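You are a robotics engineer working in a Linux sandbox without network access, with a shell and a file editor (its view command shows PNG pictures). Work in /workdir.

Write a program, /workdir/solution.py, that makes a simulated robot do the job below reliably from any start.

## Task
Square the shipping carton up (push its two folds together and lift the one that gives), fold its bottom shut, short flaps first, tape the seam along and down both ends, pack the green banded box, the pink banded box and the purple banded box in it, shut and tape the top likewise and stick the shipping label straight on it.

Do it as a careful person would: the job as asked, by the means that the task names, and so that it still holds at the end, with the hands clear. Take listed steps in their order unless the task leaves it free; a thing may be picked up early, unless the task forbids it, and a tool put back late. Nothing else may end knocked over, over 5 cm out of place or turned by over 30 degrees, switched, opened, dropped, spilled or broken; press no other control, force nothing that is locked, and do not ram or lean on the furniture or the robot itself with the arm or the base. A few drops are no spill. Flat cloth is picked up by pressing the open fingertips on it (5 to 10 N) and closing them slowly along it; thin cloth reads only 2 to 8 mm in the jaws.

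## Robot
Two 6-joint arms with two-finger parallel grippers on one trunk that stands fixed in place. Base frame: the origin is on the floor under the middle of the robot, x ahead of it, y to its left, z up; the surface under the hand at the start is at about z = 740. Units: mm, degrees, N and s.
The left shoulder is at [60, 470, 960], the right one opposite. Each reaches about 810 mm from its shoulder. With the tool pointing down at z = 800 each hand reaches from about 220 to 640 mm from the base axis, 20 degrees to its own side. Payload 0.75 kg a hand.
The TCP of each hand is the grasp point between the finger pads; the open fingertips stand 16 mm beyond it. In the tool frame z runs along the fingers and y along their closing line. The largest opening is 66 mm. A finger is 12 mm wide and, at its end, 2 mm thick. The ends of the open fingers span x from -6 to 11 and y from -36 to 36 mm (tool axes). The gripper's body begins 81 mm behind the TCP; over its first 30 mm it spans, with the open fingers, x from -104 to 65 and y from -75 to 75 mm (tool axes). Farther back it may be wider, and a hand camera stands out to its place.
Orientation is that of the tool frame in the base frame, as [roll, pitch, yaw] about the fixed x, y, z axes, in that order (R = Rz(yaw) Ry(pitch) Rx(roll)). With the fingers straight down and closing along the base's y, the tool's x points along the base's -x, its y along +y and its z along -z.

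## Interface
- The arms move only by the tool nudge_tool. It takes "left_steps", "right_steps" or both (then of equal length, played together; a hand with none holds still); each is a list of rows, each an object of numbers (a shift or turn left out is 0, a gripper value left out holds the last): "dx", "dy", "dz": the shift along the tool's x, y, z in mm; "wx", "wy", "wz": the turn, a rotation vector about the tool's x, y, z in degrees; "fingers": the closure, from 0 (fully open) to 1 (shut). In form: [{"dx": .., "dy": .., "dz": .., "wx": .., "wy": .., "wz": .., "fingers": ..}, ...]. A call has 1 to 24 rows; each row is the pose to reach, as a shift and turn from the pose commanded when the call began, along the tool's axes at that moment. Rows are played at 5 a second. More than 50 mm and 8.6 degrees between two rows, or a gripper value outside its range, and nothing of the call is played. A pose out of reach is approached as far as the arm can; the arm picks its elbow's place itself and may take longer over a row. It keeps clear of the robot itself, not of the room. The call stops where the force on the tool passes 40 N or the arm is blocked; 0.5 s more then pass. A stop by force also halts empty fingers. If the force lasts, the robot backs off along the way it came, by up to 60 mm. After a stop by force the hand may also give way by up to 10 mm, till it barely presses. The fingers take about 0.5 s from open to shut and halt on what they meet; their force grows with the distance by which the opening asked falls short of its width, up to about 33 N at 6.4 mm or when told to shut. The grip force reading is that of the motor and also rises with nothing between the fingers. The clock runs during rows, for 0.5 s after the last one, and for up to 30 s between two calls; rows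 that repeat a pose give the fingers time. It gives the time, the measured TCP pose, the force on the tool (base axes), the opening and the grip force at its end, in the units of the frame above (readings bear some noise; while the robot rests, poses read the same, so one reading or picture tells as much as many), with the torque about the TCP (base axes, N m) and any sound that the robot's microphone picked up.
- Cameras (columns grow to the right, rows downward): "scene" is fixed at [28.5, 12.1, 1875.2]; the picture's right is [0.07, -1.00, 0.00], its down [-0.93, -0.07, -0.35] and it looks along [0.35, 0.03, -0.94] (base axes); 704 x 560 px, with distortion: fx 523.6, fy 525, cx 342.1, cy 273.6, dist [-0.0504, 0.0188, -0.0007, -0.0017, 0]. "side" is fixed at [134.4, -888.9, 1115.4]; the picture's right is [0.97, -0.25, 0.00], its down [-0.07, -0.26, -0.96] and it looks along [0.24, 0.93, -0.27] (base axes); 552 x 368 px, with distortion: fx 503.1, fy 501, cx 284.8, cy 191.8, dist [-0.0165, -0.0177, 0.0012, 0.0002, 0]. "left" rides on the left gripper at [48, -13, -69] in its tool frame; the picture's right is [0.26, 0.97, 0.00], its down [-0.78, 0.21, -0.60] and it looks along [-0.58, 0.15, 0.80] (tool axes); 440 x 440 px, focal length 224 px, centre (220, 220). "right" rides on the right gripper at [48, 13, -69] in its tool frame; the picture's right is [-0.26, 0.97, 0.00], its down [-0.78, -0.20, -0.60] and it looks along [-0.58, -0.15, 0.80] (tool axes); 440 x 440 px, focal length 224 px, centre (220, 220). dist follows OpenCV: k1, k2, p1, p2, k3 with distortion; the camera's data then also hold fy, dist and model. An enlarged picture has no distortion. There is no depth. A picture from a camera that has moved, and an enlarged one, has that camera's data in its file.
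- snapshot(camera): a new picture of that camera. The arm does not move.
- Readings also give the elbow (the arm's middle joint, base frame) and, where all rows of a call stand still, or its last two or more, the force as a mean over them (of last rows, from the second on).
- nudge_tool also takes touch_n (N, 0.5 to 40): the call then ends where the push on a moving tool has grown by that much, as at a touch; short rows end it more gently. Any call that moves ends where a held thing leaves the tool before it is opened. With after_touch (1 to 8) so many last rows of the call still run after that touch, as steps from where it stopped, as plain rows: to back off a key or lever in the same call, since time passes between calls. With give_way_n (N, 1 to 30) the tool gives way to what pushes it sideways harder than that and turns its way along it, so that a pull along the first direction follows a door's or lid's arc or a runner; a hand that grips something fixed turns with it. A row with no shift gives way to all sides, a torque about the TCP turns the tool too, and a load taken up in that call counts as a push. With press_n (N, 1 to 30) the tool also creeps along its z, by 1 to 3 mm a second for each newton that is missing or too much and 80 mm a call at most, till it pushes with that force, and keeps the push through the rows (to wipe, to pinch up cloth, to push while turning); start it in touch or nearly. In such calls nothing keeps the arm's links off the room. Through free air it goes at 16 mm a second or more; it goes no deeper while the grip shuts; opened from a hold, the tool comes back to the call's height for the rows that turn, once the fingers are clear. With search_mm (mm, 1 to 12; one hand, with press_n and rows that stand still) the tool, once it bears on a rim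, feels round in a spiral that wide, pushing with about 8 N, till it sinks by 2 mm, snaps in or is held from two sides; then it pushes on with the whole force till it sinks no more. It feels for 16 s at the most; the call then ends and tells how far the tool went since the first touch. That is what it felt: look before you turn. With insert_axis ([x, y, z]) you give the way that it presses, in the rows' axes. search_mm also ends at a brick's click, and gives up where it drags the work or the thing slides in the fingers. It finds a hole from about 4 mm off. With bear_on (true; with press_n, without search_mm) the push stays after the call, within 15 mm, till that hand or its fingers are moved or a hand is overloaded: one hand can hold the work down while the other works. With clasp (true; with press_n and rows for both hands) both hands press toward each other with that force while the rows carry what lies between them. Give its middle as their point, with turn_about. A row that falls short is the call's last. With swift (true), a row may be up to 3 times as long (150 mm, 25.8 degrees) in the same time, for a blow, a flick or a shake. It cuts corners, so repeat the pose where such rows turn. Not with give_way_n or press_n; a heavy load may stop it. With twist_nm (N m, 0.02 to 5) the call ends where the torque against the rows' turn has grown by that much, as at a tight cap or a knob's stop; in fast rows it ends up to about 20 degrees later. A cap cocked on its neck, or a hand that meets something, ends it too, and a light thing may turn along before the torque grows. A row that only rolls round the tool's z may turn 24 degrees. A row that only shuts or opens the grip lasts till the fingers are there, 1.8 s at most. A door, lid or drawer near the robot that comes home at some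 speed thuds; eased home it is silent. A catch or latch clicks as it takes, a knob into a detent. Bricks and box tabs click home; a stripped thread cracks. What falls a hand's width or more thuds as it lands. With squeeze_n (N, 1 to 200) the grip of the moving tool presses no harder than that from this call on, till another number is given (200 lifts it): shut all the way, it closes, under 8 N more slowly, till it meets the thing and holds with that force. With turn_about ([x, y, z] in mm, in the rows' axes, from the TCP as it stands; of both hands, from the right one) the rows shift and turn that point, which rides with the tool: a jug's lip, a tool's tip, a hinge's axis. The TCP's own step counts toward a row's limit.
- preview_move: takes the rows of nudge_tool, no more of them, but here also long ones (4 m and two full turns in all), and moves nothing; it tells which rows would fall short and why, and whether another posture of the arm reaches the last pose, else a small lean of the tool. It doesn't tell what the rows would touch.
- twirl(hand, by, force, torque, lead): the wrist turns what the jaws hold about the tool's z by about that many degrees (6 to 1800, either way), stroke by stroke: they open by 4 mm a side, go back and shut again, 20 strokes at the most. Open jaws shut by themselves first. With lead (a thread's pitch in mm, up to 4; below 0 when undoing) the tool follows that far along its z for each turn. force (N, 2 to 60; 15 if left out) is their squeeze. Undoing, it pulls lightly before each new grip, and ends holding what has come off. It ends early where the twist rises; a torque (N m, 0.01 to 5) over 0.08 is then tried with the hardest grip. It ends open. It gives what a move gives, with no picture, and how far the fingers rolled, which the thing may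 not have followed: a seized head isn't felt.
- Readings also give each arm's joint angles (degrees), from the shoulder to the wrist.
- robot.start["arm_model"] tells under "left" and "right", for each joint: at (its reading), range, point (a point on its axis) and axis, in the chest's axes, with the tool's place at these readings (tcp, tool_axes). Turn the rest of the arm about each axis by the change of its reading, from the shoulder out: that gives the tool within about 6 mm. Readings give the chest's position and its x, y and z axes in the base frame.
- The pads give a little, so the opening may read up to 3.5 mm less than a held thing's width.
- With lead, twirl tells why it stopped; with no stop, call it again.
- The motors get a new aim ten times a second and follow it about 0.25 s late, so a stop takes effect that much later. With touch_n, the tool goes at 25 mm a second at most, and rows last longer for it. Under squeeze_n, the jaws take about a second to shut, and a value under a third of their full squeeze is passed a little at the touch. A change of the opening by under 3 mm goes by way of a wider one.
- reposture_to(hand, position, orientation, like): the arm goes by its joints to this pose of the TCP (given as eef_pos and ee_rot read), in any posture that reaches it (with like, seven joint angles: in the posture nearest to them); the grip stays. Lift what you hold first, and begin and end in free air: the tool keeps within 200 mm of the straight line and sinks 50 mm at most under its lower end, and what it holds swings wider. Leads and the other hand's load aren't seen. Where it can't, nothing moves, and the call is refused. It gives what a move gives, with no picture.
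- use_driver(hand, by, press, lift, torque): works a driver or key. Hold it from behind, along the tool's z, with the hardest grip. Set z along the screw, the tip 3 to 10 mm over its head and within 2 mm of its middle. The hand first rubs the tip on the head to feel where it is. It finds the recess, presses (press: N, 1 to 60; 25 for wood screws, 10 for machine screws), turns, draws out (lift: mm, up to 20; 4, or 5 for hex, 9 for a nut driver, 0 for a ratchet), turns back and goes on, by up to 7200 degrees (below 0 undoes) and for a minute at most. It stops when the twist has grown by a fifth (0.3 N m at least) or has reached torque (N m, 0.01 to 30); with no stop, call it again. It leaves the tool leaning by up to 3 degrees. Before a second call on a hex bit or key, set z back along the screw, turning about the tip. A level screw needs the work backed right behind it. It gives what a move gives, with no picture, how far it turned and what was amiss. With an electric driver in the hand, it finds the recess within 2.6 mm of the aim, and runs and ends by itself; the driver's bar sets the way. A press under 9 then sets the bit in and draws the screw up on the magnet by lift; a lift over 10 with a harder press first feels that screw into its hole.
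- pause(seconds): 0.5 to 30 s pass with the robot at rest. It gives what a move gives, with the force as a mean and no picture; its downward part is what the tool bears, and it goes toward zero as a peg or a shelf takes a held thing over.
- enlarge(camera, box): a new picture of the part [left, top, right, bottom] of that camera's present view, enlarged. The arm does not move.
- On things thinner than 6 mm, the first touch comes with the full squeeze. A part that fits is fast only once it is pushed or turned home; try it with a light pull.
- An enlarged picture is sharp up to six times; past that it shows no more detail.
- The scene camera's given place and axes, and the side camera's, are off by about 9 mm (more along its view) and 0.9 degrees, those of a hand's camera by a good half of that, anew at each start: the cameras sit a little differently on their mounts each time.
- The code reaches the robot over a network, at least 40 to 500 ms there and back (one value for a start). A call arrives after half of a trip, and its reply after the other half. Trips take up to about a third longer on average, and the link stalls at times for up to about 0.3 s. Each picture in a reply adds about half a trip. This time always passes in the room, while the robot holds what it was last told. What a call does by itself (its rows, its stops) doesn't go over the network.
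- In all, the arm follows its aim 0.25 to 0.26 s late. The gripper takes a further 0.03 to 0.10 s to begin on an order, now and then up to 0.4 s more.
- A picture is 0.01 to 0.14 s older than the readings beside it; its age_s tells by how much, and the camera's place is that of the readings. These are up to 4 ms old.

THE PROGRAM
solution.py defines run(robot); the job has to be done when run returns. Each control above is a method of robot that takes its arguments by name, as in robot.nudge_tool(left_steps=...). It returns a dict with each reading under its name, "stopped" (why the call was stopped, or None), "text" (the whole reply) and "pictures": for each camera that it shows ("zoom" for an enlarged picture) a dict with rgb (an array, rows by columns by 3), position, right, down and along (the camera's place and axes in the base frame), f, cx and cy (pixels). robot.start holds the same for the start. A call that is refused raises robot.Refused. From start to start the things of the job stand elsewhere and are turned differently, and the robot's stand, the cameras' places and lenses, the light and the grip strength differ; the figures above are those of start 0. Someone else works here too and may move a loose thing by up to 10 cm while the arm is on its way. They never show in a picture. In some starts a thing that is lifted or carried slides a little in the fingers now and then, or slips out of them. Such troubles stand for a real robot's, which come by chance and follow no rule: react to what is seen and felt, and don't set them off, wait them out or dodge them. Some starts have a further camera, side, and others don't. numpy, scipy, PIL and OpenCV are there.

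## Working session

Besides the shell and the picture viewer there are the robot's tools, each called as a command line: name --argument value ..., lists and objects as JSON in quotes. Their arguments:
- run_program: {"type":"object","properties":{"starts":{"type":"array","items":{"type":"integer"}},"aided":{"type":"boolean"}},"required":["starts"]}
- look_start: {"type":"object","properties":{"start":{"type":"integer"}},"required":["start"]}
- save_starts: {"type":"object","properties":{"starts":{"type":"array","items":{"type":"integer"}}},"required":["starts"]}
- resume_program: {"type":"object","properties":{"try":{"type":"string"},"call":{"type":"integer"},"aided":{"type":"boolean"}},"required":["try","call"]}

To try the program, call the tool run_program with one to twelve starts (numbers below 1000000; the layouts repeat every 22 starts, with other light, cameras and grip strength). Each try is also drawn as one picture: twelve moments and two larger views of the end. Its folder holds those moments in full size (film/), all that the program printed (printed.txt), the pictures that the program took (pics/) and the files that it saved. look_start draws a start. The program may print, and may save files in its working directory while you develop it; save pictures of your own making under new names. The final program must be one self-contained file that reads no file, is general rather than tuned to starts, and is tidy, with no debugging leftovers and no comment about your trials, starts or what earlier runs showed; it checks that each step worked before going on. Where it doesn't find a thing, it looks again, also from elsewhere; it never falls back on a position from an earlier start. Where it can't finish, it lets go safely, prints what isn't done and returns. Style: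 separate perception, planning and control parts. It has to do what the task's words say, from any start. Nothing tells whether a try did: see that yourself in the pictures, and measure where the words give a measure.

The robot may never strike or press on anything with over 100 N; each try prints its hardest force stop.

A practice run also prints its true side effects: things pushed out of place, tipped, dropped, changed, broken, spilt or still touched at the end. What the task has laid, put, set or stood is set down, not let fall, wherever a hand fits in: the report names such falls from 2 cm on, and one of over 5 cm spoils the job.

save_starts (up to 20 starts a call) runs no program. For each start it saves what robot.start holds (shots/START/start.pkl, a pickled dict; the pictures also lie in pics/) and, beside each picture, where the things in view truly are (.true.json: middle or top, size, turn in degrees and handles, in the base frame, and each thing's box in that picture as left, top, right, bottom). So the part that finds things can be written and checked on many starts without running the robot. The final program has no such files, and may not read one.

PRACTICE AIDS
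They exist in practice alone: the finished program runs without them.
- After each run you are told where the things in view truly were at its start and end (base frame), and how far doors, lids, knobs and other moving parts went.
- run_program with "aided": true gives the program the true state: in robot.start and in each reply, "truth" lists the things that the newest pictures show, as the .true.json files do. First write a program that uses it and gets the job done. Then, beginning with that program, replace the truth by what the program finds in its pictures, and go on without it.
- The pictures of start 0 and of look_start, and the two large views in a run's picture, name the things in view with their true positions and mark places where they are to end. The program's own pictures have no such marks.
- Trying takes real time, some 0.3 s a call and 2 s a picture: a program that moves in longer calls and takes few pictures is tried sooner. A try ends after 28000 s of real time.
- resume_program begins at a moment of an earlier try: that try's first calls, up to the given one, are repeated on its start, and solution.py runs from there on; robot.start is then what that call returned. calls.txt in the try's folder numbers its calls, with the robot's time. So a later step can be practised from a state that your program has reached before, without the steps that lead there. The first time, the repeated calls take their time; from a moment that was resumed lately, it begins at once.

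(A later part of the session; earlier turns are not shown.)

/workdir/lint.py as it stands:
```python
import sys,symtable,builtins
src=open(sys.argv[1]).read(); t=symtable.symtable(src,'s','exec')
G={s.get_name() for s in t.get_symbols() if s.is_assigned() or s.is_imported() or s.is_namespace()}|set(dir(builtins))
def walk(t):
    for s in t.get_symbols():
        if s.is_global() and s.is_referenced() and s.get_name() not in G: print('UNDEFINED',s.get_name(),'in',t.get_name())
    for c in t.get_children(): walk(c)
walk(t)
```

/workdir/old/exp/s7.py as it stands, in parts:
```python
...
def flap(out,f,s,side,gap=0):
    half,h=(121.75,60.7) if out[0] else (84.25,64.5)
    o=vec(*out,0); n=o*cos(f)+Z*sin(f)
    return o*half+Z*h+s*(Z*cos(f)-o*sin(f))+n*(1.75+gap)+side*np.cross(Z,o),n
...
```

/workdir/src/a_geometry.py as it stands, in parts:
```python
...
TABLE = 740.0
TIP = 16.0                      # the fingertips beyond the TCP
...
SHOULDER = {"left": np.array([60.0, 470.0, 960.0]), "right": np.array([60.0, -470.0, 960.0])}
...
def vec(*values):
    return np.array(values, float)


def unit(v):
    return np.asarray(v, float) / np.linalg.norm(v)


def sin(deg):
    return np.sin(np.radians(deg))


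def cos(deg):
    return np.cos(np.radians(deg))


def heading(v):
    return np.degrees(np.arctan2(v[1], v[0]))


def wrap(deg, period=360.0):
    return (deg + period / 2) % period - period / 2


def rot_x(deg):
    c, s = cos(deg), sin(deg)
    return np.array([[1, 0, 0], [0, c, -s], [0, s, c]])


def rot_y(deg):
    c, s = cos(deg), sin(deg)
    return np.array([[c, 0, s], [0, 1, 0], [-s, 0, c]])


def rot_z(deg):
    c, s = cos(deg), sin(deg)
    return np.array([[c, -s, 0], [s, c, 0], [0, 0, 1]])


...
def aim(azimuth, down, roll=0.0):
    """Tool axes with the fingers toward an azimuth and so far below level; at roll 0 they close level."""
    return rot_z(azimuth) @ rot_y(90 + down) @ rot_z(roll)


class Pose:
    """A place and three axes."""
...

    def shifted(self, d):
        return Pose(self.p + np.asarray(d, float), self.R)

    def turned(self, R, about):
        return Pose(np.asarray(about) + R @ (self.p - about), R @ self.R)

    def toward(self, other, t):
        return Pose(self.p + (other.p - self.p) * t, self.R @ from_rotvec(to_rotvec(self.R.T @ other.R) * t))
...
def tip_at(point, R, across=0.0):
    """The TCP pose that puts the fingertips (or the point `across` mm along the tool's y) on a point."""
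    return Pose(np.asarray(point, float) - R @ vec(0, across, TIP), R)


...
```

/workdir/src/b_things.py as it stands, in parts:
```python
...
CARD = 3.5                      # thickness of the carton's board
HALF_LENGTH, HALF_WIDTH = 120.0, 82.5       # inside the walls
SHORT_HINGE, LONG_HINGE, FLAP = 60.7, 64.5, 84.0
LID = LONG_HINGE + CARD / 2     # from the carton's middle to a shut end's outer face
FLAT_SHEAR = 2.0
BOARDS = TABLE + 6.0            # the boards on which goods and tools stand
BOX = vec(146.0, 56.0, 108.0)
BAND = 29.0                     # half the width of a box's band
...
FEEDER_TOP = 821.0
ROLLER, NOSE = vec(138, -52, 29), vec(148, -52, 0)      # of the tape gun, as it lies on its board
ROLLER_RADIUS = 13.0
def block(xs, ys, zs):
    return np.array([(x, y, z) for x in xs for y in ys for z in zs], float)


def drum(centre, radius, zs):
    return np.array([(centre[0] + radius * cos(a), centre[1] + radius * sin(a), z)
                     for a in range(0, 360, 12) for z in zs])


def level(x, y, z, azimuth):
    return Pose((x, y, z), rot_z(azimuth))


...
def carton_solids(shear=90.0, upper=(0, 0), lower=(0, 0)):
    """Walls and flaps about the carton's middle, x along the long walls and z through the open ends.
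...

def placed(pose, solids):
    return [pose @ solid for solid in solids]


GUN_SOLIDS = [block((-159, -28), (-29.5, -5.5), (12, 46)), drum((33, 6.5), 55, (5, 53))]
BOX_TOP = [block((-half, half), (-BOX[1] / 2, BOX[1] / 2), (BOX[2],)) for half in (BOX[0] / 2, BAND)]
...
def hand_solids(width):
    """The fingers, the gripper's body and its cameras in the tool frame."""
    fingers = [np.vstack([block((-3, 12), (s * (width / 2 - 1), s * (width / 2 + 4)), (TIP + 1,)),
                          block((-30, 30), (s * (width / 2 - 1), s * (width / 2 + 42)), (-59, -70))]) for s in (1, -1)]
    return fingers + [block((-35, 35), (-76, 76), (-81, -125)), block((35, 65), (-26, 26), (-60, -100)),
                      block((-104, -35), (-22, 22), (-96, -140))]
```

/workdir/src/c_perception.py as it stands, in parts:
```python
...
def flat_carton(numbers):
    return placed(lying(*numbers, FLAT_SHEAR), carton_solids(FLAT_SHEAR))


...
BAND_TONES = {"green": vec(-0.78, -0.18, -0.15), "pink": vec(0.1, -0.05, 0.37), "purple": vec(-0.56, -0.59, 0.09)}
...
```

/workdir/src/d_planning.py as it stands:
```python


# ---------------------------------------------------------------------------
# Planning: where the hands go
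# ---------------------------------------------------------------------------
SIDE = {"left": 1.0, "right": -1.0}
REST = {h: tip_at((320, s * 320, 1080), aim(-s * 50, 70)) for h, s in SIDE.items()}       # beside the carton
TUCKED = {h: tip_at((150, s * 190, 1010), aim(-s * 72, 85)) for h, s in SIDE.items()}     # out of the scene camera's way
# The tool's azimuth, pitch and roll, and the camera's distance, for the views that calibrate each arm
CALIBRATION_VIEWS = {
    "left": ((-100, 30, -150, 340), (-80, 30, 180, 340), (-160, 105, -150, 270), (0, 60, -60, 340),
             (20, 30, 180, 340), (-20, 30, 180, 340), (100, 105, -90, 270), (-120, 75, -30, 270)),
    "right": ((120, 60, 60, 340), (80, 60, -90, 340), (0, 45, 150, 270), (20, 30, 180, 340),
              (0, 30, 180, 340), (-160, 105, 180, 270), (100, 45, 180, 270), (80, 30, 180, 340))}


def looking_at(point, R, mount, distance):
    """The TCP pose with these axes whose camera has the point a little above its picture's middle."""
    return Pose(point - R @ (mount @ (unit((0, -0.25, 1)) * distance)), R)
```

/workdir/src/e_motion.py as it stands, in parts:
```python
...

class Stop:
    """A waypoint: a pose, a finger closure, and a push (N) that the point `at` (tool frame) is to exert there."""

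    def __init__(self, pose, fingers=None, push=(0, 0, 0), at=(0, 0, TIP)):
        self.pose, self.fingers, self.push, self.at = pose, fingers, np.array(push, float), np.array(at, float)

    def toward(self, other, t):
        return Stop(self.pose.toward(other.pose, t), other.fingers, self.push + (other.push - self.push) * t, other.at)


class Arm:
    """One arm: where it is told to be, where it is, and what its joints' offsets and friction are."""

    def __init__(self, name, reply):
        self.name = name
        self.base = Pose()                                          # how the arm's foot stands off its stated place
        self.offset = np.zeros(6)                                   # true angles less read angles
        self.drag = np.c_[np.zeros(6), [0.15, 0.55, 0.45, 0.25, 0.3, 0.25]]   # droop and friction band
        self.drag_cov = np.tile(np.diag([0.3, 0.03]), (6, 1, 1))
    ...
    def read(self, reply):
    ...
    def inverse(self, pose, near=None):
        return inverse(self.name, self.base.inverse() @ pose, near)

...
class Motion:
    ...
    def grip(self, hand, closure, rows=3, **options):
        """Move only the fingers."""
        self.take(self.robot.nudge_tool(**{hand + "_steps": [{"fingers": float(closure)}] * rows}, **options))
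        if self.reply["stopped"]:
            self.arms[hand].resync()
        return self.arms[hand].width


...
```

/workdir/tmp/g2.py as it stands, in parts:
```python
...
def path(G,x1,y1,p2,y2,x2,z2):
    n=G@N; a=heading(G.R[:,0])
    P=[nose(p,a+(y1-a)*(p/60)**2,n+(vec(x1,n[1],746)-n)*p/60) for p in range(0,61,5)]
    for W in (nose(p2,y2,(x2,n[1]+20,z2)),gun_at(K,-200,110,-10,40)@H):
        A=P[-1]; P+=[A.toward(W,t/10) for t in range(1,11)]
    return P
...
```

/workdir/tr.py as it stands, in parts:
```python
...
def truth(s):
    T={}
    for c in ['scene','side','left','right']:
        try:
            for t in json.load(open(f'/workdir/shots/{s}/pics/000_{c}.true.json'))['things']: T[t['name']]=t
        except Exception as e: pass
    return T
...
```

View /workdir/tmp/v.png

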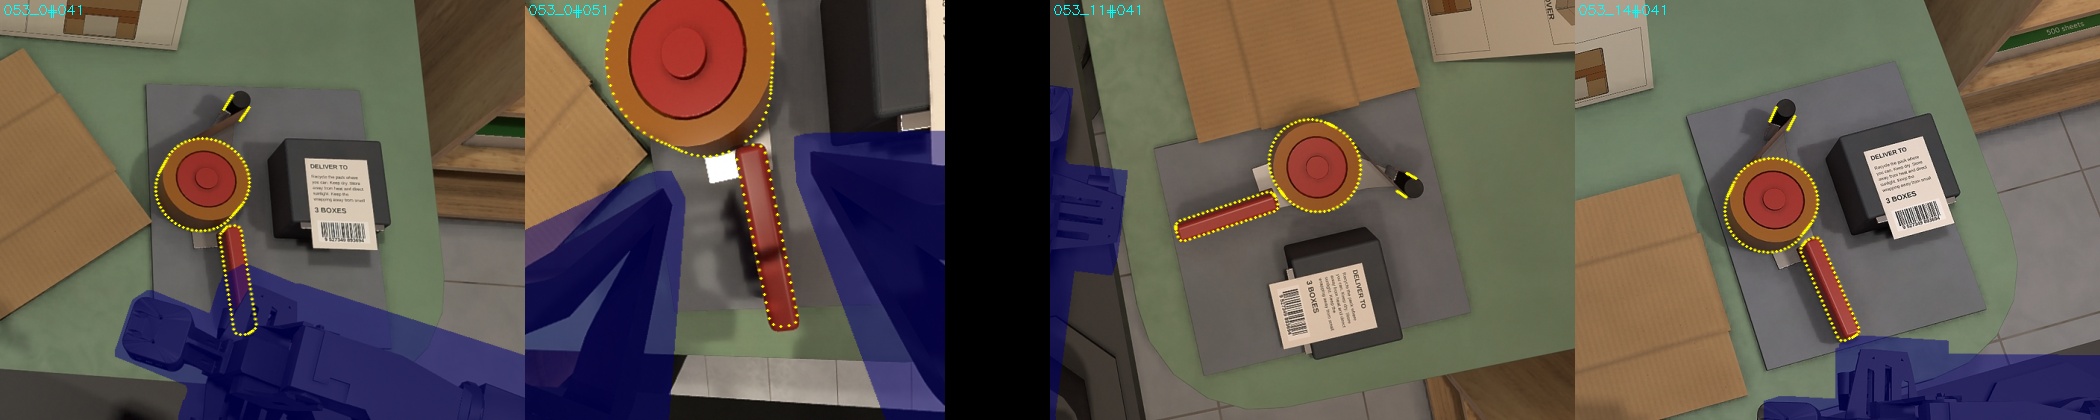

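```bash
cd /workdir && python3 - <<'E'
s=open('src/b_things.py').read()
s=s.replace("vec(138, -52, 29), vec(148, -52, 0) ","vec(137, -54, 29), vec(147, -54, 0) ")
s=s.replace("GUN_SOLIDS = [block((-159, -28), (-29.5, -5.5), (12, 46)), drum((33, 6.5), 55, (5, 53))]","""GUN_SOLIDS = [np.vstack([block((-152, -30), (-30.5, -10.5), (16, 42)), block((-156, -27), (-26.5, -14.5), (12, 46))]),
              drum((33, 6.5), 54, (6, 54))]""")
s=s.replace('''def placed(''','''class Carton:
    """A state of the standing carton: how far the (short, long) flaps of its upper and lower end are folded."""

    def __init__(self, upper, lower):
        self.upper, self.lower = upper, lower
        self.height = TABLE + (LID if lower == SHUT else LONG_HINGE + FLAP)      # of its middle

    def pose(self, x, y, azimuth):
        return level(x, y, self.height, azimuth)

    def model(self, numbers):
        return placed(self.pose(*numbers[:3]), carton_solids(numbers[3], self.upper, self.lower))


def placed(''')
s=s.replace("FLAT_SHEAR = 2.0\n","FLAT_SHEAR = 2.0\nOPEN, SHORTS_IN, SPRUNG, SHUT = (0, 0), (90, 0), (90, 53), (90, 90)     # folds of an end's short and long flaps\n")
s+='''

class Obstacle:
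    """A level block, for keeping clear of it."""

    def __init__(self, pose, xs, ys, top):
        self.pose, self.low, self.high = pose, vec(xs[0], ys[0], -np.inf), vec(xs[1], ys[1], top - pose.p[2])

    def distance(self, points):
        local = (points - self.pose.p) @ self.pose.R
        beyond = np.maximum(self.low - local, local - self.high)
        return (np.linalg.norm(np.maximum(beyond, 0), axis=-1) + np.minimum(beyond.max(axis=-1), 0)).min(axis=-1)


ROBOT_PLATE = Obstacle(Pose(), (-500, 190), (-700, 700), 800)


def obstacles(boxes, gun, label):
    """What stands round the carton's working space, from the (x, y, azimuth) of the boxes, the gun and the label."""
    frames = [level(x, y, 0, azimuth) for x, y, azimuth in boxes]
    gun, label = (level(x, y, 0, azimuth) for x, y, azimuth in (gun, label))
    return ([Obstacle(frame, (-73, 73), (-28, 28), BOARDS + BOX[2]) for frame in frames]
            + [Obstacle(frame, (-95, 95), (-50, 50), BOARDS) for frame in frames]
            + [Obstacle(gun @ level(33, 6.5, 0, turn), (-54, 54), (-22, 22), 804) for turn in (0, 45, 90, 135)]
            + [Obstacle(gun, (-156, -27), (-32, -9), 792), Obstacle(label, (-160, 190), (-75, 215), BOARDS), ROBOT_PLATE])
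'''
open('src/b_things.py','w').write(s)
s=open('src/e_motion.py').read()
a=s.index('class Stop:'); b=s.index('class Arm:')
stop=s[a:b]; s=s[:a]+s[b:]
open('src/e_motion.py','w').write(s)
s=open('src/d_planning.py').read()
s=s.replace('SIDE = {',stop.rstrip()+'''

    def shifted(self, d):
        return Stop(self.pose.shifted(d), self.fingers, self.push, self.at)


SIDE = {''',1)
s+='''

def closure(width):
    return 1 - width / 66.0


def touch(frame, point, normal, R, force=0.0, width=0.0):
    """The shut fingertips, or one of the open ones, pressing on a point of a face (all given in a frame)."""
    contact = vec(4.5, width / 2 + 1 if width else 0, TIP)
    clear = np.abs(R.T @ normal) @ vec(6.5, 1 if width else 2, 0)
    return Stop(frame @ Pose(point + normal * clear - R @ contact, R), closure(width), -frame.R @ normal * force, contact)


def flap_spot(out, angle, reach, side, gap=0.0):
    """A point of an upper flap's outer face and its normal; `out` points from the carton's middle to the flap's wall."""
    half, hinge = (HALF_LENGTH, SHORT_HINGE) if out[0] else (HALF_WIDTH, LONG_HINGE)
    normal = out * cos(angle) + Z * sin(angle)
    along = Z * cos(angle) - out * sin(angle)
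    return out * (half + CARD / 2) + Z * hinge + along * reach + normal * (CARD / 2 + gap) + np.cross(Z, out) * side, normal


# -- Squaring
FLAT_HEIGHTS = {"left": 10.0, "right": 12.5}            # of the flat carton's upper face, above the table


def dragging(place, force=0.0, lift=0.0):
    """Both fingertips on the flat carton at an (x, y, azimuth)."""
    frame = level(place[0], place[1], TABLE, place[2])
    return tuple(touch(frame, vec(s * 125, 0, FLAT_HEIGHTS[h] + lift), Z, rot_z(-place[2]) @ aim(-s * 90, 75), force)
                 for h, s in SIDE.items())


class Squaring:
    """The fingertips at the two folds of a flat carton. Lengths run from the middle of the wall that stays down."""

    LEFT_FOLD, RIGHT_FOLD, SLIDE = 126.0, -287.0, -110.0
    HEIGHTS = {"left": TABLE + 3.5, "right": TABLE + 8.7}

    def __init__(self, place):
        self.frame = level(place[0], place[1], 0, place[2]) @ Pose((HALF_WIDTH, 0, 0))

    def finger(self, hand, along, height, pitch, push=(0, 0)):
        pose = self.frame @ tip_at((along, 0, height), aim(90 + 90 * SIDE[hand], pitch))
        return Stop(pose, 1, self.frame.R @ vec(push[0], 0, push[1]))

    def at_folds(self, heights, out=0.0, force=0.0, rise=0.0):
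        """Pushing the folds together, the right one raised by `rise`."""
        span = np.sqrt((self.LEFT_FOLD - self.RIGHT_FOLD) ** 2 - (rise + 7 * (rise > 0)) ** 2)
        pitch = np.interp(rise, (0, 20, 45, 70), (75, 72, 66, 64))
        return (self.finger("left", self.LEFT_FOLD + out, heights["left"], 90, (-force, 0)),
                self.finger("right", self.LEFT_FOLD - span - out, heights["right"] + rise, pitch, (force, 0)))

    def opened(self, angle, force, out=0.0):
        """The walls at this angle to each other; past square the carton rolls over its right lower edge."""
        slide = np.interp(angle, (32, 55), (0, self.SLIDE))
        reach = np.interp(angle, (60, 85), (165, 153))
        left_pitch, right_pitch = np.interp(angle, (45, 85), (88, 46)), np.interp(angle, (30, 88), (64, 60))
        roll = max(0, angle - 92)
        wall = angle - roll
        edge = vec(slide - HALF_LENGTH, TABLE + 4)
        left = edge + 2 * HALF_LENGTH * vec(cos(roll), sin(roll)) + (4 + out, 11 * cos(left_pitch) - 2.5 + out)
        off = 4 * vec(sin(wall), cos(wall)) if reach < 160 else vec(3, 0)
        right = edge + reach * vec(-cos(wall), sin(wall)) - off - (out, 0)
        push = unit(right - left) * force
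        return self.finger("left", *left, left_pitch, push), self.finger("right", *right, right_pitch, -push)


def skin(solids):
    """Corners of the solids and points between them."""
    return np.vstack([(solid[:, None] + solid[None]).reshape(-1, 3) / 2 for solid in solids])


def squaring_place(round_it):
    """The place for the flat carton, near the middle between the arms, that leaves the hands most room."""
    hand = np.unique(skin(hand_solids(0)).round(), axis=0)
    plan = Squaring((0, 0, 0))
    stops = plan.at_folds(plan.HEIGHTS, out=12) + plan.opened(35, 0) + plan.opened(60, 0) + plan.opened(85, 0)
    hands = np.vstack([stop.pose @ hand for stop in stops])
    rim = np.vstack([block(np.linspace(-204, 204, 15), (-149, 149), (TABLE,)),
                     block((-204, 204), np.linspace(-149, 149, 11), (TABLE,))])
    tall = [thing for thing in round_it if thing.high[2] > BOARDS]
    low = np.vstack([rim, stops[0].pose @ vec(0, 0, TIP)])
    places = block(range(368, 419, 10), range(0, 71, 7), range(72, 109, 6))
    scores = []
    for x, y, azimuth in places:
        frame = level(x, y, 0, azimuth)
        room = min(min(thing.distance(frame @ hands) for thing in tall), 15,
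                   min(thing.distance(frame @ low) for thing in round_it) + 8)
        scores.append(room - 0.03 * np.hypot(x - 378, y - 30) - 0.15 * abs(azimuth - 90))
    return places[np.argmax(scores)]


# -- Moving the carton between the hands
FOLDING_PLACE, PACKING_PLACE, TAPING_PLACE = vec(385, 20, 90), vec(365, 80, 90), vec(355, -25, 148)
TURNING_PLACE = vec(378, 5, 90)
END_WALL = HALF_LENGTH + CARD + 1


def carrying(pose, force=0.0, out=0.0, lift=0.0):
    """The shut fingertips on the two short walls of the standing carton, above its centre of gravity."""
    turn = (heading(pose.R[:, 0]), (90, 148))
    azimuths = {"left": np.interp(*turn, (-95, -73)), "right": np.interp(*turn, (90, 115))}
    return tuple(Stop(tip_at(pose @ vec(s * (END_WALL + out), 0, 32 + lift), aim(azimuths[h], 55)), 1,
                      -s * force * pose.R[:, 0]) for h, s in SIDE.items())


def tipping(pose, angle, force=0.0, out=0.0, lift=0.0):
    """Half-open fingers on the short walls of a carton that is `angle` into a quarter turn away from the robot.

    The pose is that of the carton's middle, level whatever the carton does.
    """
    frame = pose @ Pose(R=rot_x(angle - 45))
    return tuple(Stop((frame @ tip_at((s * (END_WALL + out), 0, 24), aim(90 + 90 * s, 52))).shifted(Z * lift), 0.45,
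                      -s * force * pose.R[:, 0]) for h, s in SIDE.items())


def tipped_height(solids, angle):
    """The height of the middle of a carton that rests on the table, `angle` into a quarter turn."""
    return TABLE - (np.vstack(solids) @ rot_x(angle)[2]).min()


# -- Folding
def on_short_flaps(pose, angle, force=0.0, gap=0.0, reach=None):
    """Both hands from the robot's side on the short flaps; they follow them well into the empty carton."""
    reach = reach or np.interp(angle, (30, 60, 135), (60, 50, 32))
    R = aim(-90, np.interp(angle, (30, 100), (65, 80)))
    return tuple(touch(pose, *flap_spot(s * X, angle, reach, -s * 8, gap), R, force) for s in SIDE.values())


def on_far_flap(pose, angle, force=0.0, gap=0.0):
    return touch(pose, *flap_spot(-Y, angle, 64, 42, gap), aim(165, 35), force)


def on_near_flap(pose, angle, force=0.0, gap=0.0):
    R = aim(-50, 62) if pose.p[2] < TABLE + FLAP else aim(-35, 45)
    return touch(pose, *flap_spot(Y, angle, 64, 35, gap), R, force)


def on_left_flap(pose, angle, force=0.0, gap=0.0, roll=0.0, width=66.0, side_force=0.0):
    """One finger of the open left hand on the short flap; rolled, the other finger draws the near long flap in."""
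    reach = np.interp(angle, (30, 90), (46, 36))
    stop = touch(pose, *flap_spot(X, angle, reach, 42, gap), aim(180, 30, -roll), force, width)
    return Stop(stop.pose, stop.fingers, stop.push - pose.R @ Y * side_force, stop.at)


def on_right_flap(pose, angle, force=0.0, gap=0.0):
    return touch(pose, *flap_spot(-X, angle, 46, 25, gap), aim(0, 30), force)


# -- Taping
GUN_GRIP = Pose((-51, -20.5, 25), aim(0, 58, 180))      # the TCP in the gun's frame
GUN_WEIGHT, GUN_CENTRE = 2.6, vec(20, -12, 29)
ON_END, ON_TOP = HALF_LENGTH + CARD + ROLLER_RADIUS, LID + ROLLER_RADIUS     # where the roller's axle runs


def raising_gun(gun, grip, clear=0.0):
    """TCP poses that stand the lying gun up on its nose, and one in the air from which it reaches the carton."""
    nose, azimuth = gun @ NOSE, heading(gun.R[:, 0])

    def held(pitch, yaw, at):
        R = rot_z(yaw) @ rot_y(pitch)
        return Pose(at - R @ NOSE, R) @ grip
    pivot = [held(60 * t, azimuth - (azimuth + 15) * t * t, nose + X * (470 - nose[0]) * t + Z * clear * min(1, 3 * t))
             for t in np.linspace(0, 1, 7)]
    return pivot, held(70, -60, vec(460, nose[1] + 10, BOARDS + 64))


def rolling(pose, grip, x, z, lean, push=(0, 0), y=0.0):
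    """The gun over the carton's seam with its roller at (x, z), the handle leaning back by `lean`."""
    forward_axis = -(sin(lean) * X + cos(lean) * Z)
    R = np.c_[forward_axis, np.cross(Y, forward_axis), Y]
    gun = pose @ Pose(vec(x, y, z) - R @ ROLLER, R)
    return Stop(gun @ grip, None, pose.R @ vec(push[0], 0, push[1]), grip.inverse() @ ROLLER)


def astride_seam(pose, height, force=0.0):
    """The open left hand with one finger on each long flap."""
    return Stop(pose @ tip_at((25, 0, LID + 2 + height), aim(180, 55)), 0, -Z * force)


def beside_seam(pose, height, force=0.0):
    return Stop(pose @ tip_at((30, -58, LID + 3 + height), aim(115, 40)), 1, -Z * force)


# -- Packing
BOX_WEIGHT = 2.0
SLOTS = (-1, 1, 0)              # along the carton: the two outer boxes go in first


def box_frame(place):
    """A box's frame, with x the way along it that points away from the left shoulder."""
    outward = heading(place[:2] - SHOULDER["left"][:2])
    return level(place[0], place[1], BOARDS, outward + wrap(place[2] - outward, 180))


def box_grip(lean=0.0):
    return Pose((14, 0, 102), rot_x(lean) @ aim(0, 74))


def in_slot(pose, grip, slot, height, dip=0.0, back=0.0, tilt=15.0):
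    """A box above its slot. It dips its far corner to pass the flaps, and tilts its foot toward the carton's end."""
    box = Pose((back, 0, height)).turned(rot_y(-dip), vec(back - BOX[0] / 2, 0, height))
    box = box.turned(rot_x(slot * tilt), vec(0, -BOX[1] / 2 * slot, height))
    return pose @ level((84 if tilt else 70) * slot, 0, 2 * CARD - LID, -90) @ box @ grip


# -- Labelling
LABEL_PLACE = Pose((0, 42, LID))                # on the near long flap, its long side along the seam


def pinching(frame, x, z, pitch, width):
    """The fingers, one above the other, at a point over a label's middle line."""
    R = aim(0, pitch, 90)
    return Stop(frame @ Pose(vec(x, 0, z) - R @ vec(4.5, 0, TIP), R), closure(width))


def dabbing(frame, x, height, force=0.0):
    """The half-open left hand on the label."""
    return Stop(touch(frame, vec(x, 0, height), Z, aim(165, 60)).pose, 0.45, -Z * force)
'''
open('src/d_planning.py','w').write(s)
E
cat > tmp/t5.py <<'E'
exec(open('/workdir/off.py').read()); sys.path.insert(0,'/workdir'); from tr import *
def layout(s):
    T=truth(s); boxes=[vec(*T[c+' banded box']['centre'][:2],T[c+' banded box']['yaw']) for c in BAND_TONES]; l=T['shipping label']; L=level(*l['centre'][:2],0,l['yaw']+90)
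    return boxes,vec(*(L@vec(1,145,0))[:2],l['yaw']+95),vec(*l['centre'][:2],l['yaw']+90)
if __name__=='__main__':
  for s in range(22):
    O=obstacles(*layout(s)); t=time.time(); p=squaring_place(O); plan=Squaring(p); hand=skin(hand_solids(0))
    stops=plan.at_folds(plan.HEIGHTS,out=12)+plan.opened(35,0)+plan.opened(60,0)+plan.opened(85,0)
    print(s,p,[round(min(o.distance(st.pose@hand) for o in O if o.high[2]>746)) for st in stops],round(min(o.distance(skin(flat_carton(p))*[1,1,0]+[0,0,700]) for o in O)),'%.1fs'%(time.time()-t))
E
python3 tmp/t5.py
```

```text
0 [368.  63.  84.] [69, 15, 92, 76, 121, 96, 120, 129] 9 2.4s
1 [378.  28.  90.] [74, 24, 98, 93, 115, 117, 112, 150] 26 1.8s
2 [368.  21.  90.] [8, 6, 32, 58, 96, 81, 59, 110] -12 1.6s
3 [418.  28.  78.] [4, 9, 26, 61, 79, 82, 35, 110] 1 1.8s
4 [378.  35.  84.] [79, 16, 103, 77, 131, 94, 131, 128] 18 1.6s
5 [368.  28.  84.] [4, 9, 25, 61, 92, 82, 62, 110] -1 1.8s
6 [368.  35.  90.] [16, 14, 37, 77, 103, 95, 73, 129] 15 2.1s
7 [368.  35.  84.] [56, 17, 79, 78, 121, 95, 91, 129] 9 1.6s
8 [408.  42.  72.] [6, 22, 10, 79, 69, 99, 21, 127] 0 1.5s
9 [378.  14.  84.] [8, 9, 32, 66, 100, 85, 70, 114] 1 1.8s
10 [418.  63. 108.] [17, 13, 41, 77, 91, 93, 52, 128] 25 1.6s
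11 [368.  35.  84.] [74, 16, 96, 77, 121, 95, 113, 129] 9 1.4s
12 [378.  35.  84.] [15, 18, 40, 77, 92, 96, 51, 130] 19 1.5s
13 [368.  35.  84.] [12, 10, 35, 70, 97, 88, 61, 121] 9 1.4s
14 [368.  35.  84.] [70, 17, 94, 78, 121, 96, 121, 129] 9 1.5s
15 [378.  14.  84.] [6, 9, 30, 66, 97, 85, 64, 114] 1 1.5s
16 [378.  28.  90.] [46, 16, 65, 81, 115, 98, 97, 131] 17 1.5s
17 [378.  21.  84.] [2, 8, 10, 56, 61, 81, 32, 106] -10 1.5s
18 [368.  28.  84.] [19, 14, 43, 76, 110, 94, 80, 127] 9 1.4s
19 [368.  35.  84.] [59, 17, 82, 78, 121, 96, 105, 129] 9 1.5s
20 [368.  14.  84.] [-2, 8, 22, 51, 90, 81, 60, 102] -32 1.5s
21 [368.  42.  84.] [27, 16, 48, 78, 113, 95, 84, 129] 9 1.6s
```

```bash
cd /workdir && ls && wc -l src/*.py exp/*.py && cat mk.sh
```

```text
dry.py
exp
kin.py
lg.sh
lint.py
mk.sh
mm.py
mont.py
off.py
old
pics
pv.sh
runs
shots
solution.py
src
start0
tmp
tr.py
  164 src/a_geometry.py
  113 src/b_things.py
  255 src/c_perception.py
  251 src/d_planning.py
  228 src/e_motion.py
   31 src/f_job.py
   17 exp/collect.py
   90 exp/dbg.py
 1149 total
#!/bin/bash
# mk.sh "exp files" ["stages"] [run-dir-prefix stage]
cd /workdir; cat src/[a-y]_*.py exp/dbg.py $(for e in $1; do echo exp/$e.py; done) > solution.py
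[ -n "$2" ] && echo "STAGES='$2'" >> solution.py
if [ -n "$3" ]; then f=$(ls runs/$3*/ck_$4.txt); echo "RESUME='$(cut -d' ' -f2 $f)'" >> solution.py; echo resume $(dirname $f) call $(cut -d' ' -f1 $f); else echo "RESUME=None" >> solution.py; fi
python3 lint.py solution.py
```

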